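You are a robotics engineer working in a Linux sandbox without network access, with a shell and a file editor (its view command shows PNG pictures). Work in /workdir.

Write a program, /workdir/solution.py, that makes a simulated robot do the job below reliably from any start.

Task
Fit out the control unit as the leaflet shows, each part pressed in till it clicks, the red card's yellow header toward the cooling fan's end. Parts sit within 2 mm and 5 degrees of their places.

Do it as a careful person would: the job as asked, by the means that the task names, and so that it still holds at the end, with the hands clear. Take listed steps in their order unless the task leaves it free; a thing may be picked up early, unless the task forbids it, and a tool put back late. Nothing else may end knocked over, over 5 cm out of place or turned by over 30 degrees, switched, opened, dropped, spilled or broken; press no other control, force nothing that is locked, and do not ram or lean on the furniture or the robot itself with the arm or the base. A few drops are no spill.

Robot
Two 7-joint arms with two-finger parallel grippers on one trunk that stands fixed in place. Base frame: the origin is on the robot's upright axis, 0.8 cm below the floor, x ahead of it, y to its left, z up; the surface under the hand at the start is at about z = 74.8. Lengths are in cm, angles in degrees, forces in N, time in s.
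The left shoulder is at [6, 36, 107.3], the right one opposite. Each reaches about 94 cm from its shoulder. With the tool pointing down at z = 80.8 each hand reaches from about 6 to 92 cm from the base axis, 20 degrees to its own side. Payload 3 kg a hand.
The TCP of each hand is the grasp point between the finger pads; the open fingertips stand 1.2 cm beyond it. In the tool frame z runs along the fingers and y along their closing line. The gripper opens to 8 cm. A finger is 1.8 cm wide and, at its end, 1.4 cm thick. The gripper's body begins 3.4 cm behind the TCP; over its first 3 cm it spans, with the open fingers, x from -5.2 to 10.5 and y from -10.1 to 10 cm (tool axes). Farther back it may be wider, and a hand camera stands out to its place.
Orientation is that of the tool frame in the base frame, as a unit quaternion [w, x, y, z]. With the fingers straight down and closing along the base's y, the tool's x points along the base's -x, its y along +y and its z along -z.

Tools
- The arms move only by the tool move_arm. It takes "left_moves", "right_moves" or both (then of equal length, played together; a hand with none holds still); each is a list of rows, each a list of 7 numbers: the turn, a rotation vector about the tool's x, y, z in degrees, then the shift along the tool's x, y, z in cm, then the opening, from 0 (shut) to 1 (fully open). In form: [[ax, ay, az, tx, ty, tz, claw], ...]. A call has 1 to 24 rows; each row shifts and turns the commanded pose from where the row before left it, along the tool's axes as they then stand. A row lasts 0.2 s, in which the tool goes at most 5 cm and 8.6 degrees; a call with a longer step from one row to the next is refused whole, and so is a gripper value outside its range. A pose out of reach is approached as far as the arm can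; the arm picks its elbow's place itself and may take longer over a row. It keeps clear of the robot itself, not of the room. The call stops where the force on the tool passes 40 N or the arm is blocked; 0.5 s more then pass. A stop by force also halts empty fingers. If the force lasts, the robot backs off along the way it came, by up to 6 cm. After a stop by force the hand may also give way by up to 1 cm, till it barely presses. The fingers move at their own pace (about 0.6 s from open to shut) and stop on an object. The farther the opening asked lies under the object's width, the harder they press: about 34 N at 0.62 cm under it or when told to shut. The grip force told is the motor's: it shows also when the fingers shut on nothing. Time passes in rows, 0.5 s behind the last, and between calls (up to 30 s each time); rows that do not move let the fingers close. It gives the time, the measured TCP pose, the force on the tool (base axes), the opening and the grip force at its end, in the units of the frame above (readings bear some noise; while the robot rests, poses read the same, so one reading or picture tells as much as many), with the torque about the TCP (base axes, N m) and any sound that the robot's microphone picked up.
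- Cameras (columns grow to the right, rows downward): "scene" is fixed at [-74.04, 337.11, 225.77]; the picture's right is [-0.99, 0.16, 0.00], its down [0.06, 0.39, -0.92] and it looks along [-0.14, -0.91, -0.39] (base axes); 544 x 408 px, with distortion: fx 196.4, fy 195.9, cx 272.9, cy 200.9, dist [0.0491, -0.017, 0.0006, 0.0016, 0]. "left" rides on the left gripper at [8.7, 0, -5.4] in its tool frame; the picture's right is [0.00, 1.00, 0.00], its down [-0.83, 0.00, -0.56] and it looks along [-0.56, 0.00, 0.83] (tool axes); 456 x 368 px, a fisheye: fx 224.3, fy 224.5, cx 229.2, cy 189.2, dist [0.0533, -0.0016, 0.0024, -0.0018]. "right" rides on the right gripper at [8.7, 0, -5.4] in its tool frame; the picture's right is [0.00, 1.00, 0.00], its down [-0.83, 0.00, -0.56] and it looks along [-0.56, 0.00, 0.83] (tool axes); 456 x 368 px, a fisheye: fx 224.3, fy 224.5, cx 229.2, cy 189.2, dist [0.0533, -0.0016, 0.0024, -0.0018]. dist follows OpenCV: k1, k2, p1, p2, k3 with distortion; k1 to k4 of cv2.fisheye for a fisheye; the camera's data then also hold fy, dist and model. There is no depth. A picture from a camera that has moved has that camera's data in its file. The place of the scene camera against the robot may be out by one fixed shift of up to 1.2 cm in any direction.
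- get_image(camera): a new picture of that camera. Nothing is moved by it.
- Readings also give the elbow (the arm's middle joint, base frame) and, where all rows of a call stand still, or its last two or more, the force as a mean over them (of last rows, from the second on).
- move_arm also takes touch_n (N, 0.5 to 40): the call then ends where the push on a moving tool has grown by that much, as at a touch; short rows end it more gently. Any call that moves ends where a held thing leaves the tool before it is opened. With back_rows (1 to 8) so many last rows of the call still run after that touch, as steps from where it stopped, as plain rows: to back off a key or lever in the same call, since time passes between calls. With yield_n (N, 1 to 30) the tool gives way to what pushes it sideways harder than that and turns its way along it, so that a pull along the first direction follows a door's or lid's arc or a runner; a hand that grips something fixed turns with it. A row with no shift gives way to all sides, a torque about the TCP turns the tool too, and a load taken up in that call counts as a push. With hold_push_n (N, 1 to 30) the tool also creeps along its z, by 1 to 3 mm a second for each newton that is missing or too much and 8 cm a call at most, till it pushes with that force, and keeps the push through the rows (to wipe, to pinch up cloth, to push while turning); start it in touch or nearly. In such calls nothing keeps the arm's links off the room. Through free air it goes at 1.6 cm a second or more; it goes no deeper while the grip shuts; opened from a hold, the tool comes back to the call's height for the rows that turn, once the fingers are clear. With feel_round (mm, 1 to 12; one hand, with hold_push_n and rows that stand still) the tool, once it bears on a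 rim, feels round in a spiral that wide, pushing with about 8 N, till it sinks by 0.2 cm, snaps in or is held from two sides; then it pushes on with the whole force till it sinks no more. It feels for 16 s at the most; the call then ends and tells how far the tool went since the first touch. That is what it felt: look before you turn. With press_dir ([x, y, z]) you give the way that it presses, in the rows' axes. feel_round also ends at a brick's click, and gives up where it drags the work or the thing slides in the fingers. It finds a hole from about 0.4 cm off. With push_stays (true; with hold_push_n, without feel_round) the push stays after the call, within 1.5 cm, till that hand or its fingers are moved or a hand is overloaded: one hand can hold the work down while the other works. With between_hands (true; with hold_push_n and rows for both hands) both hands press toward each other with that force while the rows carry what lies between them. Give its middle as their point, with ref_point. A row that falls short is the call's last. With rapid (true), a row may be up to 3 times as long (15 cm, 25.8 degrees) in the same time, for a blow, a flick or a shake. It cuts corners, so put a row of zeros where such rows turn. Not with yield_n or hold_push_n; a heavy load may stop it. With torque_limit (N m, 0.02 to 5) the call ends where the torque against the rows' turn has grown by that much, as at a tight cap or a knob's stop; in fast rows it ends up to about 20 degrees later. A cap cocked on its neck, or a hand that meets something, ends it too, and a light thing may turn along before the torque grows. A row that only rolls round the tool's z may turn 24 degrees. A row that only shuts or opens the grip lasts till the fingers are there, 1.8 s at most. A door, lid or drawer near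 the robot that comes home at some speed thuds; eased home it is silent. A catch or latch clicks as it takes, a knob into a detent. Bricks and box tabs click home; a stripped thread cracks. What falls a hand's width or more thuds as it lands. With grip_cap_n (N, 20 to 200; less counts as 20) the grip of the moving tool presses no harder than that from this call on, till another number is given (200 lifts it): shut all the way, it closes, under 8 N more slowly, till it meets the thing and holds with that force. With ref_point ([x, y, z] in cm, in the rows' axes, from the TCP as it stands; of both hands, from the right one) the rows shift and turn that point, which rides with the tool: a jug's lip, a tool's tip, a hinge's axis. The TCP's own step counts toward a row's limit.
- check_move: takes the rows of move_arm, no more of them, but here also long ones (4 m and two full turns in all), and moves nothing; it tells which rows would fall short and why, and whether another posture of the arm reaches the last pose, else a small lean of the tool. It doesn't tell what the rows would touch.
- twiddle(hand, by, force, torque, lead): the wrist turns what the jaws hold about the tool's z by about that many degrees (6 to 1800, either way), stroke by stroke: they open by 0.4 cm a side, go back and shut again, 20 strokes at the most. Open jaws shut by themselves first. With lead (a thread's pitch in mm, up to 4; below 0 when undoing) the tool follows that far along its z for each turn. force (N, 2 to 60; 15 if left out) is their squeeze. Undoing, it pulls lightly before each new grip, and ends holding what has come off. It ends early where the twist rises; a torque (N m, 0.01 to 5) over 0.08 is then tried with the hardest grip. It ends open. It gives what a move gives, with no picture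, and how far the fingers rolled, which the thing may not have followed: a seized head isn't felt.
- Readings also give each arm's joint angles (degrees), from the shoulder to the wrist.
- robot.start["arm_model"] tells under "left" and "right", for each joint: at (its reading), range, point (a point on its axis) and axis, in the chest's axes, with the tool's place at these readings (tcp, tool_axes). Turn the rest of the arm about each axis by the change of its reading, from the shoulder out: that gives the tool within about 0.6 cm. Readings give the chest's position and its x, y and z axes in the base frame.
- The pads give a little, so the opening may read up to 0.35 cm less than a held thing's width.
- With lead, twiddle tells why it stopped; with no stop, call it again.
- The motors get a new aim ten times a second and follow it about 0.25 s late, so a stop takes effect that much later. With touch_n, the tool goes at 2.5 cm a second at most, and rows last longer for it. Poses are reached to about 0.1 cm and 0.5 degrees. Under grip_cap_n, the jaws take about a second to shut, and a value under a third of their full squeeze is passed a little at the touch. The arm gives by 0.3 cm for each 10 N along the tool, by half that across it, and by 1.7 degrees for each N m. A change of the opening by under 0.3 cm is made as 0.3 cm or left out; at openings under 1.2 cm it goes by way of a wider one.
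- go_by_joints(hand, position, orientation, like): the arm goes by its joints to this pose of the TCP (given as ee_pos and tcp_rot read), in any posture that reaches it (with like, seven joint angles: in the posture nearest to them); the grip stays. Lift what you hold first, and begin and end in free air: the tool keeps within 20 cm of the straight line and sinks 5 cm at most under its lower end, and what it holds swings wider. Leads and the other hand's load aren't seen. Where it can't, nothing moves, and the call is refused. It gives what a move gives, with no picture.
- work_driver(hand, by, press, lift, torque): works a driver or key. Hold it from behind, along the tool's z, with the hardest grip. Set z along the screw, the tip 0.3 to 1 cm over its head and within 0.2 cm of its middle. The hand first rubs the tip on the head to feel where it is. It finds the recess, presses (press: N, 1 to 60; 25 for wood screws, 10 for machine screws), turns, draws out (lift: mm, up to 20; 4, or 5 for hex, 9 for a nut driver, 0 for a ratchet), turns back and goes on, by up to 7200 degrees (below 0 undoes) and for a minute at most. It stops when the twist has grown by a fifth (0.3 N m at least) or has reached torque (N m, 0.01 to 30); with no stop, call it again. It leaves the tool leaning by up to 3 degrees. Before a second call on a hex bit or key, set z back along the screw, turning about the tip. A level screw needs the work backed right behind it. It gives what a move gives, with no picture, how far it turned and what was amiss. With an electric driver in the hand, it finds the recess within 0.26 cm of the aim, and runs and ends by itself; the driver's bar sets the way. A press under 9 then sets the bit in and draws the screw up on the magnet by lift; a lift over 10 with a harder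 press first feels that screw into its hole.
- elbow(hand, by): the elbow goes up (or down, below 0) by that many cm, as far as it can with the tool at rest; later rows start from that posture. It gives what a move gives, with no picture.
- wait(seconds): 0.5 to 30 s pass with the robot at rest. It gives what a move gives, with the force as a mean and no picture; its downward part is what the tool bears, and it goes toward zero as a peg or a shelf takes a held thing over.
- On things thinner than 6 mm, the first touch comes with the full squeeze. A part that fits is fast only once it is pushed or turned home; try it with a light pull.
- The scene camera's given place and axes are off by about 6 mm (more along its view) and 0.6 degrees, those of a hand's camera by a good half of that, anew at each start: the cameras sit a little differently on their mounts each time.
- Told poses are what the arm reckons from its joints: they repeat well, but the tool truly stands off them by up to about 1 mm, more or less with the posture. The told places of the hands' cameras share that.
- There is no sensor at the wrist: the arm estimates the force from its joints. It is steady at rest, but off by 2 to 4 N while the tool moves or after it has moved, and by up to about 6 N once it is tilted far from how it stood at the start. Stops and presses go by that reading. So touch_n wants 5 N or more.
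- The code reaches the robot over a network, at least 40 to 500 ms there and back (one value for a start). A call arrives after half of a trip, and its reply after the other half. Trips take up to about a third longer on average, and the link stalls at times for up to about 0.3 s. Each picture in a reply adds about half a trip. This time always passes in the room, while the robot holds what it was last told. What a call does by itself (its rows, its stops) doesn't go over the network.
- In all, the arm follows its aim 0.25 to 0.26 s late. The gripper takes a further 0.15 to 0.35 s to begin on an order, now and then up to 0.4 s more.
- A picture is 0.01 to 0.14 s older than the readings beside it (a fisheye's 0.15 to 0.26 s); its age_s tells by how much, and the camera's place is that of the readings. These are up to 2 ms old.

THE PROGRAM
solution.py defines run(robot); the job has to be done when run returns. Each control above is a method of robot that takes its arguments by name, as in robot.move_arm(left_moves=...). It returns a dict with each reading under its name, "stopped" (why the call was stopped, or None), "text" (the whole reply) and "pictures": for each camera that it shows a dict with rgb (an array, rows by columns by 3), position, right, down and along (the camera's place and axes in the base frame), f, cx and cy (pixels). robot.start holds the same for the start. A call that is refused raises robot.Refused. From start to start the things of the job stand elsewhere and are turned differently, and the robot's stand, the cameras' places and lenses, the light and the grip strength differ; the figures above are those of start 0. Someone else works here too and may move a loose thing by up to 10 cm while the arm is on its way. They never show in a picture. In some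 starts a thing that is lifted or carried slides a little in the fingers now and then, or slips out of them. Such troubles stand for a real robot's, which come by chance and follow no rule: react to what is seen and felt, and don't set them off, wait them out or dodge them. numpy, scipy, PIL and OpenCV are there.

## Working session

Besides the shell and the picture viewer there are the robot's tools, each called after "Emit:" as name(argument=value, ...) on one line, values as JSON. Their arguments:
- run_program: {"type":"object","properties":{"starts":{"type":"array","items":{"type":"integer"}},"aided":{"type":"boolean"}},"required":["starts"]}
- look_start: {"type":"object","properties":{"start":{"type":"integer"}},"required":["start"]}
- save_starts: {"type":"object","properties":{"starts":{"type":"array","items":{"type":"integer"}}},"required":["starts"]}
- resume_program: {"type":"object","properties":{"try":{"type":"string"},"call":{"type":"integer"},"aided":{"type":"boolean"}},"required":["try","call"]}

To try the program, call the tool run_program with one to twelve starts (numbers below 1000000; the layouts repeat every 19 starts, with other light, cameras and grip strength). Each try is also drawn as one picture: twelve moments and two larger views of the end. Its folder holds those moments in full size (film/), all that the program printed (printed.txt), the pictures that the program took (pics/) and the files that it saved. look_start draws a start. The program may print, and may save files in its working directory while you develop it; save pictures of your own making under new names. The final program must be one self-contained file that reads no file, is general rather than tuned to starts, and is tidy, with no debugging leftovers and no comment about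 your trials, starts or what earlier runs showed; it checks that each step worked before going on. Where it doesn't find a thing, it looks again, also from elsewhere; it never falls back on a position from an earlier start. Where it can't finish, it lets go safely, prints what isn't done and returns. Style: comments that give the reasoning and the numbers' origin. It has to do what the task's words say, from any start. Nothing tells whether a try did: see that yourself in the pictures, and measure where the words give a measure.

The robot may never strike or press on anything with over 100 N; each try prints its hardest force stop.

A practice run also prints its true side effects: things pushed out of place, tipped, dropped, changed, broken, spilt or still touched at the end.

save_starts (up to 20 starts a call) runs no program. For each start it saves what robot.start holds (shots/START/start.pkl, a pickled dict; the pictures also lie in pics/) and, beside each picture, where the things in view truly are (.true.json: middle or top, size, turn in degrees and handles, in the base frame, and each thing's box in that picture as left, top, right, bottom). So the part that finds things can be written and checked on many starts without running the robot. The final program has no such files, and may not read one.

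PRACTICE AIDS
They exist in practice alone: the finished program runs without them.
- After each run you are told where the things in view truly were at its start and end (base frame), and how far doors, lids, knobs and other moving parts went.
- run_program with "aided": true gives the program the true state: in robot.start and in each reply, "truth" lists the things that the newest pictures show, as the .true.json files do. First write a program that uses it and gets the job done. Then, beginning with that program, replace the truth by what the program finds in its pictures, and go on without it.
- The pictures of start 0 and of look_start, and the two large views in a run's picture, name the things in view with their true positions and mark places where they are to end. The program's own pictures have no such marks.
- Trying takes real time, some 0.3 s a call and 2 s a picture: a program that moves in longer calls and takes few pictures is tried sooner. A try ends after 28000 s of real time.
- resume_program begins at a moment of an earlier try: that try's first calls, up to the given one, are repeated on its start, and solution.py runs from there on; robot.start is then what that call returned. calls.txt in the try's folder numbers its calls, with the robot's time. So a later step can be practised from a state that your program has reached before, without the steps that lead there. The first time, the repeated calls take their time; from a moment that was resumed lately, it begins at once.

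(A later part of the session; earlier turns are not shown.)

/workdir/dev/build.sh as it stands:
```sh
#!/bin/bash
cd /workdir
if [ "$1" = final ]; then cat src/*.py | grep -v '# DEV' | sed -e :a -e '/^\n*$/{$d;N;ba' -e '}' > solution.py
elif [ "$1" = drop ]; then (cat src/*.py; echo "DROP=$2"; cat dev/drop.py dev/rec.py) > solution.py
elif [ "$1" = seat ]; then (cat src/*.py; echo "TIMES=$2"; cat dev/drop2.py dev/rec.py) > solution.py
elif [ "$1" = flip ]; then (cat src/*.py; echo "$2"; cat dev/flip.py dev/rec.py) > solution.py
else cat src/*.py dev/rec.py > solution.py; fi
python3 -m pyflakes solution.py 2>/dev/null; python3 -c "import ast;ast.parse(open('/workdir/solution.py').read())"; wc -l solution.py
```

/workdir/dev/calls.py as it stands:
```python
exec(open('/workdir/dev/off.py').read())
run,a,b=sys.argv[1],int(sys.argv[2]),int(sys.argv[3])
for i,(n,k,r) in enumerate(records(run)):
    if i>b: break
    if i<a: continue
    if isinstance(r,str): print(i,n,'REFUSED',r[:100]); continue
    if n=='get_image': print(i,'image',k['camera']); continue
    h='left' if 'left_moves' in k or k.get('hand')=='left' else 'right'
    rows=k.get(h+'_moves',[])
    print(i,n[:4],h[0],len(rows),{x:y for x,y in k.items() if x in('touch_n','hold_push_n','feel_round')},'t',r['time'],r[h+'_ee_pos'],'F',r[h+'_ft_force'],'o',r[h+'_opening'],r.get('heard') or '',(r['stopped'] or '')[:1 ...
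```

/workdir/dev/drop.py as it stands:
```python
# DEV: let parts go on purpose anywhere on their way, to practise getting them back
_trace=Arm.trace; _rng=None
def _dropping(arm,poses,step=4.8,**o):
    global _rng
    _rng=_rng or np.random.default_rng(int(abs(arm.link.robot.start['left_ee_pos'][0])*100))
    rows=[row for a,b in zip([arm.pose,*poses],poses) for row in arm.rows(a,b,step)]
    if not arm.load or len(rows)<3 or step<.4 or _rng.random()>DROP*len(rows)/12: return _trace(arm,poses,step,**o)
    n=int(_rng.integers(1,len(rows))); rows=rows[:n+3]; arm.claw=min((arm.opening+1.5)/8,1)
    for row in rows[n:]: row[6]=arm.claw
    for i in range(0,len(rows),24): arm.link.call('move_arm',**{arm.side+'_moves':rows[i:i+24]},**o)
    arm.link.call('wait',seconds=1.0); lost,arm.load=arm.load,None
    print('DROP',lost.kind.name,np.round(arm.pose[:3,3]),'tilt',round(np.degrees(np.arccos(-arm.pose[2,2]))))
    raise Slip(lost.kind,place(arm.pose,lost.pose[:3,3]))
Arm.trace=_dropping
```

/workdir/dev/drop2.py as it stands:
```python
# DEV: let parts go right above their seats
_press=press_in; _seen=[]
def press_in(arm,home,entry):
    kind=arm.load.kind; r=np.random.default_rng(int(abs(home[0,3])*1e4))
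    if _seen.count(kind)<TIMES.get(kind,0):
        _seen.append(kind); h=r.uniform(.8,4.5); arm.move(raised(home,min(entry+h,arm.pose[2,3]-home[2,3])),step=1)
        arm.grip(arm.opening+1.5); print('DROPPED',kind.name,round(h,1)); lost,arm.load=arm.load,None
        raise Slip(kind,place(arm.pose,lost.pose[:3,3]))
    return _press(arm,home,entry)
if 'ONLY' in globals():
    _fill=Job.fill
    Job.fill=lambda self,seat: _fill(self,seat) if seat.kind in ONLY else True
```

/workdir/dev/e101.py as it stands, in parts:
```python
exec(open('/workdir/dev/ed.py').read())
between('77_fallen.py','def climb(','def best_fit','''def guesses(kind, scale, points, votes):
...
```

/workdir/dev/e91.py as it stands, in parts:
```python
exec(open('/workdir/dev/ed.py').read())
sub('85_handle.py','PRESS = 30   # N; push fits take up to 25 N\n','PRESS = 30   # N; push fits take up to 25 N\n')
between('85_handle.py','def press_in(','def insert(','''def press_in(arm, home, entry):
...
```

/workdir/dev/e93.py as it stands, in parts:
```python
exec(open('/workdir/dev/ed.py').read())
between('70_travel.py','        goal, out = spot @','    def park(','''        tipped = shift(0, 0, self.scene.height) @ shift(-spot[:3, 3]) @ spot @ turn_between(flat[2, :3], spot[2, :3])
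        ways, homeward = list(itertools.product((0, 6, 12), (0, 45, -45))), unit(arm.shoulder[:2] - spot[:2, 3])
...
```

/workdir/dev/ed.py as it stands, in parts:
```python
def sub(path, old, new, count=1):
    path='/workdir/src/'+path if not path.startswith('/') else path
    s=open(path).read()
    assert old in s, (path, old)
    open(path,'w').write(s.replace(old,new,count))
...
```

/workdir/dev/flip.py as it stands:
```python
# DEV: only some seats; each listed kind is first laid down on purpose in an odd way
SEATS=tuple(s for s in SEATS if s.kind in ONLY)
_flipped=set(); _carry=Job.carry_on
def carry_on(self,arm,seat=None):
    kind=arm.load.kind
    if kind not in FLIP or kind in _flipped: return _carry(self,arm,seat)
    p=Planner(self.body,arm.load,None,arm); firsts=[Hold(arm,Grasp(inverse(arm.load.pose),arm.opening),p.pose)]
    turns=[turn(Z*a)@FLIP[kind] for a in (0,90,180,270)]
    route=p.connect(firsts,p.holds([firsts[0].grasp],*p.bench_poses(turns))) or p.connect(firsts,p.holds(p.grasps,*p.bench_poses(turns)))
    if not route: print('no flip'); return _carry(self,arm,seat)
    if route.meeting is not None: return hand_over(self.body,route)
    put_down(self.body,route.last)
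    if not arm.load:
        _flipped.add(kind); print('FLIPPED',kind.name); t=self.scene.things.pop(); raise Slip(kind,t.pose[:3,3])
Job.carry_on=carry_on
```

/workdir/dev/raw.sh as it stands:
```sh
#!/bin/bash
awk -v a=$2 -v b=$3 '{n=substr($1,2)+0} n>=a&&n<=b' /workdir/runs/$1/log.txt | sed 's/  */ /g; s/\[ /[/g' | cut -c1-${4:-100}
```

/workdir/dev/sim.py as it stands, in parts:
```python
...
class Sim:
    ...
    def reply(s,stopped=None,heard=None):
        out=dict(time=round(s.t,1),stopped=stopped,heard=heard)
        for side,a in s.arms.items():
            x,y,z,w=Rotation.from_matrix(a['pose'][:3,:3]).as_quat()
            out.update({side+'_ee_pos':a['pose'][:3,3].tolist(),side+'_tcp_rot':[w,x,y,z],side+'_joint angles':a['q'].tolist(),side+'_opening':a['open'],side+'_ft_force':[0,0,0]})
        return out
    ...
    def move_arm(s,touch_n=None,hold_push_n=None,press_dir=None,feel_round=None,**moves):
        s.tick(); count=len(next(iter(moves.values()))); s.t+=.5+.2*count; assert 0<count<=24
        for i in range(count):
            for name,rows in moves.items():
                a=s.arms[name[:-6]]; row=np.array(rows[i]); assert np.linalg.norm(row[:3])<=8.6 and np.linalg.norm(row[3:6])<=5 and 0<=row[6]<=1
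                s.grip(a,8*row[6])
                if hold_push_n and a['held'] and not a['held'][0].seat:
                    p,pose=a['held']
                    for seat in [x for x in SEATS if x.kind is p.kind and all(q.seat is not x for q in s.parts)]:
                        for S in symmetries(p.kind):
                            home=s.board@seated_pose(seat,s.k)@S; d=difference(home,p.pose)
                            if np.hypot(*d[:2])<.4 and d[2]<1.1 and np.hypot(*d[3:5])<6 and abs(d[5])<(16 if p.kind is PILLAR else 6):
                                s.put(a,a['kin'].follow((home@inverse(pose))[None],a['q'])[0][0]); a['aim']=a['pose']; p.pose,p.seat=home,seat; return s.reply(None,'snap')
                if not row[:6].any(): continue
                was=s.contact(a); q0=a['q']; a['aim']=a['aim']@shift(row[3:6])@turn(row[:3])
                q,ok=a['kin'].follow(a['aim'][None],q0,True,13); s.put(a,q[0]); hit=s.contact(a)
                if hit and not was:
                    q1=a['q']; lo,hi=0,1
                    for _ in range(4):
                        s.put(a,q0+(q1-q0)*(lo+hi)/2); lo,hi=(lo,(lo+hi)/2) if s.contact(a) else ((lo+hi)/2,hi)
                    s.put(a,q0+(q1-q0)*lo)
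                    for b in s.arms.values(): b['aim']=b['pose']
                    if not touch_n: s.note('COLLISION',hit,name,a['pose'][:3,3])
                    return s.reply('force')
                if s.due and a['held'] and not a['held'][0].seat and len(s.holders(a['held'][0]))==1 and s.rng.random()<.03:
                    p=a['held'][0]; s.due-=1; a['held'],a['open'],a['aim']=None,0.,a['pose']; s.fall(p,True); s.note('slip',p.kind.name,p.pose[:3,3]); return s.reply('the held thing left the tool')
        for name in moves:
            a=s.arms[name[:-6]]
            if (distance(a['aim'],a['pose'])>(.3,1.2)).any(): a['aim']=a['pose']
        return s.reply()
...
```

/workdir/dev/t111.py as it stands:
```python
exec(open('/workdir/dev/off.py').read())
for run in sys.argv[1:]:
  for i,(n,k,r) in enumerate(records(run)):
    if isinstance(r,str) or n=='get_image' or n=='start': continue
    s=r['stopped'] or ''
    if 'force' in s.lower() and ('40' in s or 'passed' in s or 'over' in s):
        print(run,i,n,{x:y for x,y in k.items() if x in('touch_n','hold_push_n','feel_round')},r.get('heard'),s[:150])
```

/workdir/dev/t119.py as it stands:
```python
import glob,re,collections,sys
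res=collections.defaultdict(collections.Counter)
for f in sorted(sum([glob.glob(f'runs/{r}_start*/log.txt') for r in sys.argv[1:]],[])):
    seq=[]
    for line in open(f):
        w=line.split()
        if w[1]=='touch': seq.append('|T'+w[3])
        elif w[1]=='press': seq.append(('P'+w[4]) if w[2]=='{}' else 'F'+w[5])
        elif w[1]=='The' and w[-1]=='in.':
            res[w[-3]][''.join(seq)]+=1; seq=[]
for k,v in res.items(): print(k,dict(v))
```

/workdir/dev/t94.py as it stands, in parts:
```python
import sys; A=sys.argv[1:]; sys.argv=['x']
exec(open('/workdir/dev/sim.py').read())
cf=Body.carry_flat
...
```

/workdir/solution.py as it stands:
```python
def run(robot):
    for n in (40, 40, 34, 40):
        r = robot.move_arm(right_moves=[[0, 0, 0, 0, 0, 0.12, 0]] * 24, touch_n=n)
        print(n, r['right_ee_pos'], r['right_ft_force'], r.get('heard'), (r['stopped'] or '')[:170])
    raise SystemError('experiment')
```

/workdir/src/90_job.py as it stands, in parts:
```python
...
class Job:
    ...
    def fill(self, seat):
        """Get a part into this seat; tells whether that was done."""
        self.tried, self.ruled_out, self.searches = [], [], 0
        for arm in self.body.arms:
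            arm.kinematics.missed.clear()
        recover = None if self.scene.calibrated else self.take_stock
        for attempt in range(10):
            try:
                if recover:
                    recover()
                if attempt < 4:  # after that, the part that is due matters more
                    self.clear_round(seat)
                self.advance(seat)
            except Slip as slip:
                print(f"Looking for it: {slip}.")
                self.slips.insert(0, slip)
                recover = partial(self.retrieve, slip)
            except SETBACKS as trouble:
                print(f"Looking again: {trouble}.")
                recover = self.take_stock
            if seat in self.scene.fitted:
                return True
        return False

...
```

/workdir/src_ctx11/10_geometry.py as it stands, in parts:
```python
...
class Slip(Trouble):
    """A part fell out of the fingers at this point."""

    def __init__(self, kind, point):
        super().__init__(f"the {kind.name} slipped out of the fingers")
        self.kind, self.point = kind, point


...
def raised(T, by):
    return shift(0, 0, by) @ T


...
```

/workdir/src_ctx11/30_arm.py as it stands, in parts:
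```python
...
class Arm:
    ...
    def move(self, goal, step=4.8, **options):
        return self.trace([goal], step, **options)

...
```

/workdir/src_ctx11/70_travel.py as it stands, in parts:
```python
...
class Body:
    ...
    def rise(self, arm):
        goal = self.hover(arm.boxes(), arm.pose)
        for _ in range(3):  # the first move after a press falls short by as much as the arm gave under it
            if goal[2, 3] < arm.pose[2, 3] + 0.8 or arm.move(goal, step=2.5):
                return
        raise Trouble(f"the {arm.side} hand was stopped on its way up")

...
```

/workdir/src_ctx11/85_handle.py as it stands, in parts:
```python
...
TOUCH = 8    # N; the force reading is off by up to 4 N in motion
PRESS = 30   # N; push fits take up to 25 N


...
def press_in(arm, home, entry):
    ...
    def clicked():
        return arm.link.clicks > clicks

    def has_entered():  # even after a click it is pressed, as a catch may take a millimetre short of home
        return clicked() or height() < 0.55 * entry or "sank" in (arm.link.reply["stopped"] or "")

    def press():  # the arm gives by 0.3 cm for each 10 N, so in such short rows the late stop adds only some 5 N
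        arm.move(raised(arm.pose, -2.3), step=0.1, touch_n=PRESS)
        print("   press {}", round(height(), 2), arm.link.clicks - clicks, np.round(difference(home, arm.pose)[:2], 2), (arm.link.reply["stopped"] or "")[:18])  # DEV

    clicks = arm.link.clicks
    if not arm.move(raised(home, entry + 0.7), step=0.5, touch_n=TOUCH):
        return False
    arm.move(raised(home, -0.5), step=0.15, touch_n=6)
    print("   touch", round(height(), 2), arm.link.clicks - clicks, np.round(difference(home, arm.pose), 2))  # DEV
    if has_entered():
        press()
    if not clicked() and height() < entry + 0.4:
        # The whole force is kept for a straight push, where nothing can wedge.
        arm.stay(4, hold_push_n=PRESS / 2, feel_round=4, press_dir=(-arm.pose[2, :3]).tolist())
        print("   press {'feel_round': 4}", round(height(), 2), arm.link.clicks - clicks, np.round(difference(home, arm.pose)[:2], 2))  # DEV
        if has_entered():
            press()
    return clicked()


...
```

```bash
cd /workdir && cat > /tmp/p.py <<'EOF'
exec(open('/workdir/dev/ed.py').read())
sub('85_handle.py','''PRESS = 30   # N; push fits take up to 25 N
''','''PRESS = 30   # N; push fits take up to about 25 N
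FIRM = 40    # N, the arm's own limit; for a stiff catch, to which the friction in the socket adds
''')
sub('85_handle.py','''    def press():  # the arm gives by 0.3 cm for each 10 N, so in such short rows the late stop adds only some 5 N
        arm.move(raised(arm.pose, -2.3), step=0.1, touch_n=PRESS)
''','''    def press(force):  # the arm gives by 0.3 cm for each 10 N, so in such short rows the late stop adds only some 5 N
        arm.move(raised(arm.pose, -2.8), step=0.12, touch_n=force)
''')
sub('85_handle.py','''    if has_entered():
        press()
    if not clicked()''','''    if has_entered():
        press(PRESS)
    if not clicked()''')
sub('85_handle.py','''        if has_entered():
            press()
''','''        if has_entered():
            press(PRESS)
            if not clicked():
                press(FIRM)
''')
sub('70_travel.py',"  # the first move after a press falls short by as much as the arm gave under it","  # the first move after a held push falls short by as much as the arm gave under it")
s=open('/workdir/dev/sim.py').read()
s=s.replace("""                if hold_push_n and a['held'] and not a['held'][0].seat:""","""                if (touch_n or 0)>=30 and a['held'] and a['held'][0].seat: return s.reply('force')
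                if hold_push_n and a['held'] and not a['held'][0].seat:""")
open('/workdir/dev/sim.py','w').write(s)
EOF
python3 /tmp/p.py; (timeout 570 python3 dev/sim.py 601 > /tmp/s1.txt 2>&1 & timeout 570 python3 dev/sim.py 1602 > /tmp/s2.txt 2>&1; wait); tail -n 1 /tmp/s1.txt | cut -c1-300; tail -n 1 /tmp/s2.txt | cut -c1-300
```

```text
601 ok 766 146s slip moved | 
1602 ok 872 227s moved slip slip moved | 
```

```bash
cd /workdir && dev/build.sh
```

```text
2466 solution.py
```

Emit:
run_program(starts=[242,243,244,245,246,247,248,249,250,251,252,253])

```text
start 242: the program ran to its end; ended at 1772 s after 763 calls; force stops 0; side effects: none; picture: runs/045_start242/film.png
truly, at the start (base frame, cm): control chassis middle [48.4, 21.7, 76.8], turned -89.0 degrees; plug-in relay middle [47.9, 43.2, 75.8], turned -59.0 degrees; plug-in relay middle [55.9, 47.8, 75.8], turned 69.0 degrees; plug-in relay middle [54.1, 57.5, 75.8], turned -37.0 degrees; cartridge fuse middle [69.4, 21.5, 75.4], turned 106.0 degrees; cartridge fuse middle [38.6, 55.1, 75.4], turned -97.0 degrees; cartridge fuse middle [39.7, 43.2, 75.4], turned 116.0 degrees; three-way terminal block middle [63.0, 24.6, 75.6], turned 86.0 degrees; five-way terminal block middle [32.5, 40.2, 75.6], turned 93.0 degrees; two-way terminal block middle [65.5, 38.2, 75.6], turned 138.0 degrees; four-way terminal block middle [48.4, -0.3, 75.6], turned -26.0 degrees; encoder module middle [65.0, -8.0, 75.6], turned -33.0 degrees; cooling fan middle [77.5, 6.4, 75.6], turned -37.0 degrees; board pillar middle [70.7, 1.1, 75.4], turned 134.0 degrees; board pillar middle [34.5, -4.0, 75.4], turned 17.0 degrees; board pillar middle [65.2, -2.3, 75.4], turned -174.0 degrees
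truly, at the end (base frame, cm): control chassis middle [48.4, 21.7, 76.8], turned -89.0 degrees; two-way terminal block middle [41.7, 18.6, 77.8], turned -89.0 degrees; four-way terminal block middle [41.8, 11.7, 77.8], turned 91.0 degrees; cooling fan middle [54.4, 11.8, 79.2], turned 91.0 degrees; board pillar middle [50.0, 11.8, 77.9], turned -179.0 degrees; board pillar middle [46.6, 11.8, 77.9], turned 151.0 degrees; logic card middle [48.3, 16.2, 79.6], turned -89.0 degrees; ear plug tub middle [47.1, -84.0, 77.4], turned -85.0 degrees; leaflet middle [82.6, 41.4, 88.2], turned -85.0 degrees; lens cleaner bottle middle [55.4, -87.3, 78.4], turned -85.0 degrees; barrier cream bottle middle [47.8, -92.0, 79.4], turned -85.0 degrees
[763] All parts are fitted.
[763] cpu 128 time 1771.9

start 243: the program ran to its end; ended at 2058 s after 822 calls; force stops 1, the hardest at 42 N; side effects: none; picture: runs/045_start243/film.png
truly, at the start (base frame, cm): control chassis middle [49.3, 16.7, 77.1], turned 103.0 degrees; plug-in relay middle [66.3, 30.1, 76.1], turned 9.0 degrees; plug-in relay middle [62.0, 37.2, 76.1], turned 140.0 degrees; plug-in relay middle [31.4, 34.1, 76.1], turned 62.0 degrees; cartridge fuse middle [54.7, 38.2, 75.6], turned 141.0 degrees; cartridge fuse middle [33.5, 48.8, 75.6], turned 163.0 degrees; cartridge fuse middle [64.9, 13.9, 75.6], turned -172.0 degrees; three-way terminal block middle [58.2, 48.5, 75.7], turned -100.0 degrees; five-way terminal block middle [38.7, 41.3, 75.7], turned 141.0 degrees; two-way terminal block middle [34.2, -1.7, 75.7], turned -104.0 degrees; four-way terminal block middle [48.5, 39.0, 75.7], turned -163.0 degrees; encoder module middle [62.9, -23.2, 75.7], turned 126.0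 degrees; cooling fan middle [59.2, -7.1, 75.8], turned 64.0 degrees; board pillar middle [32.4, 22.0, 75.6], turned 30.0 degrees; board pillar middle [50.0, -3.8, 75.6], turned -38.0 degrees; board pillar middle [67.7, 1.6, 75.6], turned -110.0 degrees
truly, at the end (base frame, cm): control chassis middle [49.2, 16.7, 77.1], turned 103.0 degrees; cartridge fuse middle [52.2, 3.5, 78.3], turned 102.0 degrees; three-way terminal block middle [59.0, 6.7, 78.2], turned -77.0 degrees; five-way terminal block middle [57.4, 14.1, 78.2], turned 103.0 degrees; four-way terminal block middle [54.1, 28.9, 78.2], turned -77.0 degrees; cooling fan middle [40.6, 25.8, 79.7], turned 103.0 degrees; board pillar middle [48.9, 27.7, 78.3], turned -42.0 degrees; board pillar middle [45.3, 26.9, 78.3], turned 13.0 degrees; logic card middle [48.2, 22.5, 80.1], turned 102.0 degrees; screw carton middle [78.8, 74.1, 78.3], turned -88.0 degrees; leaflet middle [77.9, 33.9, 88.5], turned -85.0 degrees; ear plug tub middle [49.1, -90.7, 77.6], turned -81.0 degrees; lens cleaner bottle middle [57.6, -93.4, 78.7], turned -81.0 degrees
[822] All parts are fitted.
[822] cpu 140 time 2058.3

start 244: the program ran to its end; ended at 1751 s after 810 calls; force stops 0; side effects: none; picture: runs/045_start244/film.png
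truly, at the start (base frame, cm): control chassis middle [52.4, -9.9, 75.4], turned -94.0 degrees; plug-in relay middle [39.3, -17.0, 74.4], turned 11.0 degrees; plug-in relay middle [46.2, 24.5, 74.4], turned 142.0 degrees; plug-in relay middle [60.7, 13.2, 74.4], turned -135.0 degrees; cartridge fuse middle [64.6, 7.8, 74.0], turned 38.0 degrees; cartridge fuse middle [62.4, 27.2, 74.0], turned 126.0 degrees; cartridge fuse middle [47.5, 19.1, 74.0], turned 17.0 degrees; three-way terminal block middle [31.2, 8.2, 74.1], turned -126.0 degrees; five-way terminal block middle [50.0, 31.8, 74.1], turned -124.0 degrees; two-way terminal block middle [68.9, 1.4, 74.1], turned 96.0 degrees; four-way terminal block middle [53.3, 15.7, 74.1], turned -64.0 degrees; encoder module middle [54.1, -42.5, 74.1], turned 161.0 degrees; cooling fan middle [34.2, -24.3, 74.2], turned 71.0 degrees; board pillar middle [60.1, -31.8, 74.0], turned -113.0 degrees; board pillar middle [68.2, -6.9, 74.0], turned -143.0 degrees; board pillar middle [37.5, -5.6, 74.0], turned -81.0 degrees
truly, at the end (base frame, cm): control chassis middle [52.4, -9.9, 75.4], turned -94.0 degrees; plug-in relay middle [59.2, 1.2, 76.9], turned 86.0 degrees; plug-in relay middle [58.9, -3.1, 76.9], turned 86.0 degrees; plug-in relay middle [58.5, -7.5, 76.9], turned 86.0 degrees; cartridge fuse middle [53.2, 2.1, 76.4], turned 86.0 degrees; cartridge fuse middle [53.0, -1.2, 76.4], turned 86.0 degrees; cartridge fuse middle [52.7, -4.6, 76.4], turned 86.0 degrees; three-way terminal block middle [46.6, 1.2, 76.3], turned -94.0 degrees; five-way terminal block middle [46.1, -5.6, 76.3], turned 86.0 degrees; two-way terminal block middle [45.6, -12.4, 76.3], turned -94.0 degrees; four-way terminal block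 middle [45.1, -19.1, 76.3], turned 85.0 degrees; encoder module middle [58.2, -12.3, 77.1], turned -94.0 degrees; cooling fan middle [57.5, -20.0, 77.7], turned -4.0 degrees; board pillar middle [53.1, -19.7, 76.5], turned -163.0 degrees; board pillar middle [50.5, -10.8, 76.5], turned 162.0 degrees; board pillar middle [53.7, -11.0, 76.5], turned 175.0 degrees
[810] All parts are fitted.
[810] cpu 156 time 1750.9

start 245: the program ran to its end; ended at 1903 s after 778 calls; force stops 0; side effects: none; picture: runs/045_start245/film.png
truly, at the start (base frame, cm): control chassis middle [68.2, 7.1, 77.0], turned -86.0 degrees; plug-in relay middle [70.3, 43.2, 76.0], turned 20.0 degrees; plug-in relay middle [43.6, 17.6, 76.0], turned 7.0 degrees; plug-in relay middle [61.3, 32.3, 76.0], turned 123.0 degrees; cartridge fuse middle [78.0, 26.5, 75.5], turned 160.0 degrees; cartridge fuse middle [72.0, 31.8, 75.5], turned -135.0 degrees; cartridge fuse middle [69.3, 37.5, 75.5], turned -88.0 degrees; three-way terminal block middle [77.4, 34.2, 75.7], turned -166.0 degrees; five-way terminal block middle [50.0, -10.5, 75.7], turned 47.0 degrees; two-way terminal block middle [50.2, 11.7, 75.7], turned -88.0 degrees; four-way terminal block middle [59.6, 50.0, 75.7], turned 178.0 degrees; encoder module middle [58.7, -26.3, 75.7], turned 75.0 degrees; cooling fan middle [79.8, -18.2, 75.7], turned -64.0 degrees; board pillar middle [84.2, -1.2, 75.5], turned -28.0 degrees; board pillar middle [50.1, 2.8, 75.5], turned 122.0 degrees; board pillar middle [55.6, 3.1, 75.5], turned 106.0 degrees
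truly, at the end (base frame, cm): control chassis middle [68.2, 7.1, 77.0], turned -86.0 degrees; plug-in relay middle [73.8, 20.1, 78.7], turned -87.0 degrees; plug-in relay middle [74.1, 15.5, 78.7], turned -86.0 degrees; plug-in relay middle [74.5, 10.7, 78.7], turned 94.0 degrees; cartridge fuse middle [67.2, 20.2, 78.2], turned -86.0 degrees; cartridge fuse middle [67.5, 16.6, 78.1], turned 94.0 degrees; cartridge fuse middle [67.8, 12.9, 78.1], turned 94.0 degrees; five-way terminal block middle [60.8, 10.8, 78.0], turned -86.0 degrees; two-way terminal block middle [61.3, 3.5, 78.0], turned 94.0 degrees; four-way terminal block middle [61.8, -3.8, 78.0], turned -86.0 degrees; encoder module middle [74.8, 5.5, 78.9], turned -86.0 degrees; cooling fan middle [75.2, -2.9, 79.5], turned 94.0 degrees; board pillar middle [70.5, -3.2, 78.2], turned 150.0 degrees; board pillar middle [66.9, -3.4, 78.2], turned 154.0 degrees; board pillar middle [66.3, 6.0, 78.2], turned 155.0 degrees; logic card middle [68.4, 1.4, 79.9], turned -86.0 degrees
[778] All parts are fitted.
[778] cpu 299 time 1903.1

start 246: the program ran to its end; ended at 1822 s after 766 calls; force stops 0; side effects: none; picture: runs/045_start246/film.png
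truly, at the start (base frame, cm): control chassis middle [68.6, -11.7, 76.7], turned -96.0 degrees; plug-in relay middle [84.0, -10.8, 75.6], turned -142.0 degrees; plug-in relay middle [73.1, 16.0, 75.6], turned -141.0 degrees; plug-in relay middle [56.6, 17.3, 75.6], turned -33.0 degrees; cartridge fuse middle [80.3, 7.5, 75.1], turned -126.0 degrees; cartridge fuse middle [62.4, 20.6, 75.1], turned -2.0 degrees; cartridge fuse middle [65.9, 31.3, 75.1], turned -38.0 degrees; three-way terminal block middle [54.4, -11.5, 75.3], turned -25.0 degrees; five-way terminal block middle [52.6, -4.9, 75.3], turned -38.0 degrees; two-way terminal block middle [87.8, 16.0, 75.3], turned 131.0 degrees; four-way terminal block middle [53.8, 3.4, 75.3], turned 118.0 degrees; encoder module middle [77.5, -52.9, 75.3], turned -105.0 degrees; cooling fan middle [49.5, -22.2, 75.3], turned -70.0 degrees; board pillar middle [59.5, 10.7, 75.1], turned -166.0 degrees; board pillar middle [72.0, 8.2, 75.1], turned 129.0 degrees; board pillar middle [69.6, -35.2, 75.1], turned 129.0 degrees
truly, at the end (base frame, cm): control chassis middle [68.6, -11.7, 76.7], turned -96.0 degrees; plug-in relay middle [75.5, -9.3, 78.3], turned 84.0 degrees; plug-in relay middle [76.1, -4.5, 78.3], turned 84.0 degrees; plug-in relay middle [76.6, 0.2, 78.4], turned 84.0 degrees; cartridge fuse middle [70.1, 1.5, 77.8], turned 84.0 degrees; cartridge fuse middle [69.7, -2.2, 77.8], turned 84.0 degrees; cartridge fuse middle [69.3, -5.9, 77.8], turned 84.0 degrees; three-way terminal block middle [62.7, 0.8, 77.7], turned -96.0 degrees; five-way terminal block middle [61.9, -6.6, 77.7], turned -96.0 degrees; two-way terminal block middle [61.1, -14.0, 77.7], turned -97.0 degrees; four-way terminal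 block middle [60.2, -21.4, 77.7], turned -96.0 degrees; encoder module middle [74.9, -14.6, 78.6], turned -96.0 degrees; cooling fan middle [73.7, -23.0, 79.2], turned 173.0 degrees; board pillar middle [66.5, -12.5, 77.8], turned 143.0 degrees; board pillar middle [65.4, -22.0, 77.8], turned 153.0 degrees; board pillar middle [69.0, -22.4, 77.8], turned -7.0 degrees
[766] All parts are fitted.
[766] cpu 182 time 1821.6

start 247: the program ran to its end; ended at 1674 s after 704 calls; force stops 0; side effects: none; picture: runs/045_start247/film.png
truly, at the start (base frame, cm): control chassis middle [64.1, 9.9, 77.0], turned 80.0 degrees; plug-in relay middle [62.1, 43.4, 75.9], turned 145.0 degrees; plug-in relay middle [43.1, 30.1, 75.9], turned -9.0 degrees; plug-in relay middle [78.7, 33.2, 75.9], turned 25.0 degrees; cartridge fuse middle [58.2, 33.8, 75.4], turned -115.0 degrees; cartridge fuse middle [62.2, 56.1, 75.4], turned 70.0 degrees; cartridge fuse middle [45.7, 19.9, 75.4], turned 153.0 degrees; three-way terminal block middle [67.8, 33.1, 75.6], turned 45.0 degrees; five-way terminal block middle [46.3, 42.1, 75.6], turned -135.0 degrees; two-way terminal block middle [69.1, 39.6, 75.6], turned -149.0 degrees; four-way terminal block middle [73.9, 46.5, 75.6], turned -107.0 degrees; encoder module middle [69.0, -32.9, 75.6], turned 10.0 degrees; cooling fan middle [46.2, -20.8, 75.6], turned 120.0 degrees; board pillar middle [48.2, 48.2, 75.4], turned 45.0 degrees; board pillar middle [65.2, -16.9, 75.4], turned -136.0 degrees; board pillar middle [73.8, -12.8, 75.4], turned -83.0 degrees
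truly, at the end (base frame, cm): control chassis middle [64.1, 9.9, 77.0], turned 80.0 degrees; plug-in relay middle [57.0, 7.8, 78.7], turned 81.0 degrees; plug-in relay middle [56.2, 3.0, 78.7], turned 80.0 degrees; plug-in relay middle [55.4, -1.7, 78.7], turned 80.0 degrees; cartridge fuse middle [61.9, -3.3, 78.1], turned -99.0 degrees; cartridge fuse middle [62.5, 0.4, 78.1], turned -100.0 degrees; cartridge fuse middle [63.1, 4.1, 78.1], turned -100.0 degrees; three-way terminal block middle [69.3, -3.0, 78.0], turned 80.0 degrees; five-way terminal block middle [70.6, 4.4, 78.0], turned -100.0 degrees; two-way terminal block middle [71.8, 11.8, 78.0], turned -100.0 degrees; four-way terminal block middle [73.1, 19.2, 78.0], turned 80.0 degrees; encoder module middle [57.9, 13.1, 78.9], turned -100.0 degrees; cooling fan middle [59.6, 21.5, 79.5], turned -99.0 degrees; board pillar middle [64.3, 20.7, 78.2], turned -9.0 degrees; board pillar middle [62.7, 11.2, 78.2], turned 140.0 degrees; board pillar middle [67.9, 20.1, 78.2], turned -39.0 degrees
[704] All parts are fitted.
[704] cpu 185 time 1674.1

start 248: the program ran to its end; ended at 1878 s after 732 calls; force stops 0; side effects: none; picture: runs/045_start248/film.png
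truly, at the start (base frame, cm): control chassis middle [74.8, -6.0, 75.6], turned -97.0 degrees; plug-in relay middle [80.0, 26.6, 74.5], turned 36.0 degrees; plug-in relay middle [49.4, -2.1, 74.5], turned 76.0 degrees; plug-in relay middle [85.7, 14.2, 74.5], turned -137.0 degrees; cartridge fuse middle [64.9, 23.3, 74.0], turned 0.0 degrees; cartridge fuse middle [62.1, 15.3, 74.0], turned 153.0 degrees; cartridge fuse middle [60.6, 8.5, 74.0], turned -93.0 degrees; three-way terminal block middle [56.2, -2.7, 74.1], turned 148.0 degrees; five-way terminal block middle [55.9, -21.6, 74.1], turned 24.0 degrees; two-way terminal block middle [54.9, 2.3, 74.1], turned 54.0 degrees; four-way terminal block middle [57.9, -11.8, 74.1], turned 108.0 degrees; encoder module middle [43.4, -37.9, 74.1], turned -105.0 degrees; cooling fan middle [86.9, -30.1, 74.2], turned -53.0 degrees; board pillar middle [68.4, -27.6, 74.0], turned 58.0 degrees; board pillar middle [63.5, -49.0, 74.0], turned 32.0 degrees; board pillar middle [47.4, 3.9, 74.0], turned 55.0 degrees
truly, at the end (base frame, cm): control chassis middle [74.8, -6.0, 75.6], turned -97.0 degrees; plug-in relay middle [83.0, 6.1, 77.3], turned -97.0 degrees; plug-in relay middle [82.4, 1.3, 77.2], turned -97.0 degrees; plug-in relay middle [81.8, -3.6, 77.3], turned 84.0 degrees; cartridge fuse middle [76.4, 7.4, 76.7], turned -96.0 degrees; cartridge fuse middle [75.9, 3.7, 76.7], turned 84.0 degrees; cartridge fuse middle [75.5, -0.1, 76.7], turned -97.0 degrees; three-way terminal block middle [68.9, 6.6, 76.6], turned -97.0 degrees; five-way terminal block middle [68.0, -0.9, 76.6], turned -97.0 degrees; two-way terminal block middle [67.2, -8.4, 76.6], turned -96.0 degrees; four-way terminal block middle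 [66.3, -15.9, 76.6], turned -97.0 degrees; encoder module middle [81.2, -8.9, 77.5], turned -97.0 degrees; cooling fan middle [80.0, -17.5, 78.1], turned -97.0 degrees; board pillar middle [72.7, -6.8, 76.8], turned -36.0 degrees; board pillar middle [75.2, -16.9, 76.8], turned -7.0 degrees; board pillar middle [71.6, -16.5, 76.8], turned 150.0 degrees
[732] All parts are fitted.
[732] cpu 150 time 1878.2

start 249: the program ran to its end; ended at 1595 s after 737 calls; force stops 0; side effects: none; picture: runs/045_start249/film.png
truly, at the start (base frame, cm): control chassis middle [51.4, 10.9, 75.9], turned 85.0 degrees; plug-in relay middle [62.0, 39.1, 74.9], turned -40.0 degrees; plug-in relay middle [45.1, 46.3, 74.9], turned 150.0 degrees; plug-in relay middle [49.7, 37.9, 74.9], turned -78.0 degrees; cartridge fuse middle [68.0, 21.8, 74.5], turned -86.0 degrees; cartridge fuse middle [61.4, 55.9, 74.5], turned 65.0 degrees; cartridge fuse middle [53.7, 32.0, 74.5], turned 119.0 degrees; three-way terminal block middle [50.8, 58.4, 74.6], turned 76.0 degrees; five-way terminal block middle [35.4, 1.5, 74.6], turned 173.0 degrees; two-way terminal block middle [64.7, 25.5, 74.6], turned 104.0 degrees; four-way terminal block middle [41.0, 39.6, 74.6], turned -18.0 degrees; encoder module middle [52.8, -27.3, 74.6], turned 158.0 degrees; cooling fan middle [37.2, -12.6, 74.7], turned -120.0 degrees; board pillar middle [59.8, 31.4, 74.5], turned -97.0 degrees; board pillar middle [34.5, 22.8, 74.5], turned -155.0 degrees; board pillar middle [36.1, 7.7, 74.5], turned 91.0 degrees
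truly, at the end (base frame, cm): control chassis middle [51.3, 10.8, 75.9], turned 85.0 degrees; plug-in relay middle [44.4, -0.1, 77.4], turned 85.0 degrees; cartridge fuse middle [50.3, -1.1, 76.9], turned 85.0 degrees; cartridge fuse middle [50.6, 2.2, 76.9], turned 85.0 degrees; cartridge fuse middle [50.9, 5.6, 76.9], turned 85.0 degrees; three-way terminal block middle [56.9, -0.3, 76.8], turned 85.0 degrees; five-way terminal block middle [57.5, 6.4, 76.8], turned 85.0 degrees; two-way terminal block middle [58.1, 13.1, 76.8], turned 85.0 degrees; four-way terminal block middle [58.7, 19.8, 76.8], turned -95.0 degrees; board pillar middle [50.7, 20.5, 77.0], turned -4.0 degrees; board pillar middle [53.2, 11.6, 77.0], turned -51.0 degrees; board pillar middle [54.0, 20.2, 77.0], turned -35.0 degrees; logic card middle [52.0, 16.1, 78.5], turned 85.0 degrees; ear plug tub middle [41.8, -89.1, 76.5], turned -87.0 degrees; lens cleaner bottle middle [50.0, -92.6, 77.5], turned -87.0 degrees
[737] All parts are fitted.
[737] cpu 145 time 1594.6

start 250: the program ran to its end; ended at 1776 s after 771 calls; force stops 0; side effects: none; picture: runs/045_start250/film.png
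truly, at the start (base frame, cm): control chassis middle [61.8, 11.8, 75.2], turned -88.0 degrees; plug-in relay middle [64.8, 42.8, 74.2], turned 145.0 degrees; plug-in relay middle [50.3, 43.7, 74.2], turned 62.0 degrees; plug-in relay middle [45.2, 29.4, 74.2], turned -127.0 degrees; cartridge fuse middle [68.9, 32.4, 73.7], turned -76.0 degrees; cartridge fuse middle [63.6, 52.7, 73.7], turned 91.0 degrees; cartridge fuse middle [57.9, 32.8, 73.7], turned -169.0 degrees; three-way terminal block middle [46.1, 35.4, 73.9], turned -27.0 degrees; five-way terminal block middle [74.3, 32.6, 73.9], turned 58.0 degrees; two-way terminal block middle [41.6, 6.6, 73.9], turned -69.0 degrees; four-way terminal block middle [71.2, 56.6, 73.9], turned -22.0 degrees; encoder module middle [74.5, -13.3, 73.9], turned -67.0 degrees; cooling fan middle [88.2, -17.1, 73.9], turned -130.0 degrees; board pillar middle [43.0, 11.1, 73.8], turned -28.0 degrees; board pillar middle [66.1, -10.4, 73.8], turned 175.0 degrees; board pillar middle [76.5, -1.9, 73.8], turned 128.0 degrees
truly, at the end (base frame, cm): control chassis middle [61.8, 11.8, 75.2], turned -88.0 degrees; plug-in relay middle [67.6, 24.0, 76.7], turned -88.0 degrees; plug-in relay middle [67.7, 19.5, 76.7], turned 92.0 degrees; plug-in relay middle [67.9, 15.0, 76.7], turned -88.0 degrees; cartridge fuse middle [61.6, 17.3, 76.2], turned 92.0 degrees; two-way terminal block middle [55.2, 8.6, 76.1], turned 92.0 degrees; four-way terminal block middle [55.4, 1.7, 76.1], turned 92.0 degrees; encoder module middle [68.1, 10.1, 76.9], turned 92.0 degrees; cooling fan middle [68.1, 2.1, 77.5], turned -178.0 degrees; board pillar middle [60.0, 10.8, 76.3], turned 151.0 degrees; board pillar middle [60.3, 1.8, 76.3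], turned 144.0 degrees; board pillar middle [63.7, 2.0, 76.3], turned 176.0 degrees; logic card middle [61.8, 6.4, 77.9], turned -88.0 degrees; ear plug tub middle [47.9, -90.7, 75.6], turned -88.0 degrees
[771] All parts are fitted.
[771] cpu 221 time 1775.5

start 251: the program ran to its end; ended at 2059 s after 842 calls; force stops 1, the hardest at 42 N; side effects: none; picture: runs/045_start251/film.png
truly, at the start (base frame, cm): control chassis middle [71.2, 11.9, 76.9], turned -78.0 degrees; plug-in relay middle [61.8, 43.3, 75.8], turned -113.0 degrees; plug-in relay middle [65.5, 30.7, 75.8], turned 180.0 degrees; plug-in relay middle [53.4, 37.3, 75.8], turned 147.0 degrees; cartridge fuse middle [44.6, 23.6, 75.3], turned 148.0 degrees; cartridge fuse middle [62.7, 51.8, 75.3], turned -64.0 degrees; cartridge fuse middle [53.8, 58.1, 75.3], turned -130.0 degrees; three-way terminal block middle [75.0, 39.5, 75.5], turned 155.0 degrees; five-way terminal block middle [50.0, 30.2, 75.5], turned 44.0 degrees; two-way terminal block middle [58.5, 31.4, 75.5], turned -56.0 degrees; four-way terminal block middle [46.8, 42.9, 75.5], turned 160.0 degrees; encoder module middle [91.0, -14.7, 75.5], turned 16.0 degrees; cooling fan middle [51.4, -10.6, 75.5], turned 158.0 degrees; board pillar middle [52.9, 11.6, 75.3], turned -43.0 degrees; board pillar middle [57.0, -26.9, 75.3], turned 93.0 degrees; board pillar middle [67.9, -22.5, 75.3], turned -141.0 degrees
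truly, at the end (base frame, cm): control chassis middle [71.1, 11.8, 76.9], turned -78.0 degrees; plug-in relay middle [74.8, 25.9, 78.6], turned -78.0 degrees; plug-in relay middle [75.9, 21.2, 78.6], turned 103.0 degrees; plug-in relay middle [76.9, 16.4, 78.6], turned -78.0 degrees; cartridge fuse middle [68.2, 25.0, 78.0], turned 102.0 degrees; cartridge fuse middle [69.1, 21.3, 78.0], turned 102.0 degrees; cartridge fuse middle [69.9, 17.6, 78.0], turned 103.0 degrees; three-way terminal block middle [61.4, 21.8, 77.9], turned -78.0 degrees; five-way terminal block middle [63.0, 14.5, 77.9], turned -79.0 degrees; two-way terminal block middle [64.7, 7.1, 77.9], turned 102.0 degrees; four-way terminal block middle [66.3, -0.2, 77.9], turned -78.0 degrees; encoder module middle [78.1, 11.2, 78.8], turned -78.0 degrees; cooling fan middle [79.7, 2.7, 79.4], turned 102.0 degrees; board pillar middle [72.9, 11.1, 78.1], turned 163.0 degrees; board pillar middle [75.0, 1.7, 78.1], turned -168.0 degrees; board pillar middle [69.3, 10.4, 78.1], turned -17.0 degrees
[842] All parts are fitted.
[842] cpu 343 time 2058.7

start 252: the program ran to its end; ended at 2606 s after 1141 calls; force stops 0; side effects: none; picture: runs/045_start252/film.png
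truly, at the start (base frame, cm): control chassis middle [60.7, 3.1, 76.6], turned -104.0 degrees; plug-in relay middle [48.3, 11.5, 75.6], turned -74.0 degrees; plug-in relay middle [57.9, 42.4, 75.6], turned 162.0 degrees; plug-in relay middle [71.0, 35.2, 75.6], turned -119.0 degrees; cartridge fuse middle [75.1, 22.2, 75.2], turned 50.0 degrees; cartridge fuse middle [81.0, 34.9, 75.2], turned 19.0 degrees; cartridge fuse middle [56.2, 27.4, 75.2], turned 53.0 degrees; three-way terminal block middle [63.2, 28.3, 75.3], turned -127.0 degrees; five-way terminal block middle [77.4, 10.5, 75.3], turned -121.0 degrees; two-way terminal block middle [81.1, 26.1, 75.3], turned 170.0 degrees; four-way terminal block middle [42.7, 3.1, 75.3], turned -164.0 degrees; encoder module middle [70.7, -38.4, 75.3], turned -130.0 degrees; cooling fan middle [43.1, -26.1, 75.4], turned 179.0 degrees; board pillar middle [72.9, -11.3, 75.2], turned -162.0 degrees; board pillar middle [51.4, 29.2, 75.2], turned 15.0 degrees; board pillar middle [67.6, -17.5, 75.2], turned -144.0 degrees
truly, at the end (base frame, cm): control chassis middle [60.7, 3.1, 76.6], turned -105.0 degrees; plug-in relay middle [67.3, 4.4, 78.1], turned 75.0 degrees; plug-in relay middle [68.4, 8.6, 78.1], turned 76.0 degrees; plug-in relay middle [69.5, 12.9, 78.1], turned 75.0 degrees; cartridge fuse middle [63.8, 14.9, 77.6], turned 76.0 degrees; cartridge fuse middle [62.9, 11.6, 77.6], turned 76.0 degrees; cartridge fuse middle [62.1, 8.3, 77.6], turned 76.0 degrees; three-way terminal block middle [57.0, 15.1, 77.5], turned 76.0 degrees; five-way terminal block middle [55.3, 8.5, 77.5], turned -105.0 degrees; two-way terminal block middle [53.6, 1.9, 77.5], turned -105.0 degrees; four-way terminal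 block middle [51.9, -4.7, 77.5], turned 75.0 degrees; encoder module middle [66.1, -0.3, 78.3], turned -105.0 degrees; cooling fan middle [63.9, -7.8, 78.9], turned 165.0 degrees; board pillar middle [58.7, 2.6, 77.7], turned 13.0 degrees; board pillar middle [59.7, -6.7, 77.7], turned 165.0 degrees; board pillar middle [56.5, -5.9, 77.7], turned -79.0 degrees
[1141] All parts are fitted.
[1141] cpu 223 time 2606.2

start 253: the program ran to its end; ended at 1753 s after 709 calls; force stops 0; side effects: none; picture: runs/045_start253/film.png
truly, at the start (base frame, cm): control chassis middle [58.3, 1.8, 75.7], turned -99.0 degrees; plug-in relay middle [62.6, 39.7, 74.7], turned 114.0 degrees; plug-in relay middle [65.8, 24.8, 74.7], turned -99.0 degrees; plug-in relay middle [72.3, 20.1, 74.7], turned -97.0 degrees; cartridge fuse middle [78.6, 34.8, 74.2], turned -166.0 degrees; cartridge fuse middle [59.1, 28.4, 74.2], turned 81.0 degrees; cartridge fuse middle [40.3, 16.3, 74.2], turned 21.0 degrees; three-way terminal block middle [66.5, 32.0, 74.4], turned 14.0 degrees; five-way terminal block middle [42.2, -15.2, 74.4], turned -82.0 degrees; two-way terminal block middle [45.5, 38.1, 74.4], turned 139.0 degrees; four-way terminal block middle [50.1, 25.5, 74.4], turned 127.0 degrees; encoder module middle [60.3, -18.5, 74.4], turned -138.0 degrees; cooling fan middle [55.7, -32.0, 74.4], turned -165.0 degrees; board pillar middle [48.9, -17.2, 74.2], turned 61.0 degrees; board pillar middle [36.9, -26.8, 74.2], turned 78.0 degrees; board pillar middle [45.4, 16.0, 74.2], turned -123.0 degrees
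truly, at the end (base frame, cm): control chassis middle [58.3, 1.8, 75.7], turned -99.0 degrees; plug-in relay middle [65.1, 3.9, 77.3], turned 82.0 degrees; plug-in relay middle [65.7, 8.5, 77.4], turned 83.0 degrees; plug-in relay middle [66.5, 13.1, 77.3], turned 82.0 degrees; cartridge fuse middle [60.2, 14.6, 76.8], turned 81.0 degrees; cartridge fuse middle [59.6, 11.0, 76.8], turned 82.0 degrees; cartridge fuse middle [59.1, 7.4, 76.8], turned -99.0 degrees; three-way terminal block middle [53.0, 14.1, 76.7], turned -99.0 degrees; five-way terminal block middle [51.9, 6.9, 76.7], turned -98.0 degrees; two-way terminal block middle [50.8, -0.2, 76.7], turned -99.0 degrees; four-way terminal block middle [49.8, -7.4, 76.7], turned -99.0 degrees; encoder module middle [64.3, -1.2, 77.6], turned -99.0 degrees; cooling fan middle [62.9, -9.4, 78.2], turned 171.0 degrees; board pillar middle [56.2, 1.1, 76.9], turned 141.0 degrees; board pillar middle [58.3, -8.7, 76.9], turned 164.0 degrees; board pillar middle [54.8, -8.2, 76.9], turned 135.0 degrees
[709] All parts are fitted.
[709] cpu 148 time 1752.9
```

```bash
cd /workdir && cp -r src src_ctx11b && for s in 242 243 244 245 246 247 248 249 250 251 252 253; do echo "$s: $(grep -h 'Looking\|At the end\|REFUSED\|HEARD' runs/045_start$s/log.txt | sed 's/Looking for it: the //; s/Looking again: //; s/ out of the fingers//; s/ terminal block/ blk/' | tr '\n' ' ' | cut -c1-520)"; done; python3 dev/t119.py 045; python3 dev/t111.py 045_start243 045_start251 | cut -c1-150
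```

```text
242: [112] the blue relay is no longer where it was. 
243: [308] the fingers missed the red fuse. [506] the board pillar did not click in. 
244: [341] red fuse slipped. [638] HEARD thud [640] 3-way blk slipped. 
245: [142] the fingers missed the blue relay. 
246: [675] REFUSED go_by_joints it found no way there; nothing moved 
247: 
248: [229] the fingers missed the cooling fan. 
249: 
250: [157] the orange relay is no longer where it was. [197] orange relay slipped. [258] encoder module slipped. 
251: [373] the fingers missed the red fuse. 
252: [305] yellow fuse slipped. [612] board pillar slipped. [690] HEARD thud [690] the left hand was stopped on its way. [692] board pillar slipped. [752] board pillar slipped. [915] HEARD thud [917] 3-way blk slipped. 
253: 
relay {'|T0F0P1': 36}
module {'|T0F1P1': 5, '|T0F0P1': 6, '|T0P1': 1}
fan {'|T0P1': 12}
fuse {'|T0F0P1': 23, '|T0F1P1': 12, '|T0P1': 1}
pillar {'|T0F1P1': 6, '|T0P1': 34, '|T0F0P0P0|T0P0F0P0P0|T0F0P1': 1, '|T0F0P1': 7}
card {'|T0P1': 12}
block {'|T0P1': 38, '|T0F1P1': 4, '|T0P0F0P1': 1, '|T0F0P1': 5}
045_start243 505 move_arm {'touch_n': 40} None stopped in row 11 (left hand): the force on the tool passed its limit at 42 N (the readings are from af
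045_start251 743 move_arm {'touch_n': 30} snap stopped in row 12 (right hand): the force on the tool passed its limit at 42 N (the readings are from a
```

```bash
cd /workdir && dev/raw.sh 045_start243 466 512 | grep -v "spot\|   rest" | cut -c1-130; echo; dev/raw.sh 045_start252 672 694 | cut -c1-130; python3 dev/calls.py 045_start252 689 692 | cut -c1-220; dev/raw.sh 045_start251 738 744 | cut -c1-130
```

```text
[470] load right 0.92 0.92 [0. 0.03 -0.02] [0. -0.2 -0.1]
[470] route right left True 1.8 1158.1
[480] route left left True 0.0 1187.7
[483] load left 0.5 0.76 [0.58 0. 0. ] [-0. 0. 0.]
[483] route left left True 0.0 1194.9
[486] load left 0.4 0.65 [-0.07 -0.01 -0.57] [0. -0.1 -0. ]
[486] route left left True 3.0 1199.9
[489] load left 0.65 0.65 [-0. -0. 0.01] [0. 0. -0.]
[489] board 0.94 [0. 0.02 0.04 0. 0. 0.11]
[492] touch 0.95 0 [-0.49 -0.1 -0.82 0.01 -0.12 -0.01]
[493] press {'feel_round': 4} 0.17 0 [-0.48 -0.76]
[494] press {} -0.48 0 [-0.11 -0.74] stopped in row 15 
[495] press {} -0.64 0 [0.21 -0.72] stopped in row 13 
[498] load left 0.2 0.2 [0. -0. -0.] [-0. 0.1 0. ]
[498] board 0.96 [-0.01 0.02 0.04 0. 0. 0.02]
[501] touch -0.43 0 [0.28 -0.03 0.34 0.31 0.03 -0.2 ]
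[502] press {} -0.65 0 [0.38 -0.06] stopped in row 11 
[503] press {'feel_round': 4} -0.64 0 [-0. -0.29]
[504] press {} -0.65 0 [0.01 -0.28] stopped in row 9 (
[505] press {} -0.67 0 [0.08 -0.24] stopped in row 11 
[506] Looking again: the board pillar did not click in.
[506] route left left False 2.7 1266.8
[510] load left 0.0 0.0 [-0. 0. -0.] [0. -0. 0.]

[675] pick left 0.89 [0. -0.05 0.01 -0.32 0. 0. ] 0.0
[681] load left 0.55 0.55 [-0.04 0.01 -0.07] [0. -0.3 -0. ]
[681] route left right True 0.0 1607.4
[690] HEARD thud
[690] STOP stopped in row 14 (right hand): the held thing left the tool; the commanded pose is now t
[690] Looking again: the left hand was stopped on its way.
[692] Looking for it: the board pillar slipped out of the fingers.
689 move l 4 {} t 1628.7 [56.96, -23.77, 95.09] F [-1.2, -0.2, -1.5] o 2.28  
690 move l 20 {} t 1632.3 [55.1, 34.57, 101.36] F [-0.2, -1.4, -0.8] o 2.28 thud stopped in row 14 (right hand): the held thing left the tool; the commanded pose is now the measured one
691 wait r 0 {} t 1634.1 [57.05, -33.7, 88.57] F [-1.0, -1.3, 0.1] o 0.0  
692 move r 1 {} t 1635.0 [57.05, -33.7, 88.57] F [-1.2, -1.5, 0.1] o 0.0  
[738] load right 0.6 0.6 [0.09 0. -0.02] [0.1 0.5 -0. ]
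[738] board 0.98 [-0.01 0.01 0.05 0. 0. 0.07]
[741] touch 0.66 0 [0. 0.02 -0.66 -0.1 -0.02 0.05]
[742] press {'feel_round': 4} 0.14 0 [0.11 0.01]
[743] press {} 0.02 1 [0.12 -0.05] stopped in row 12 
```

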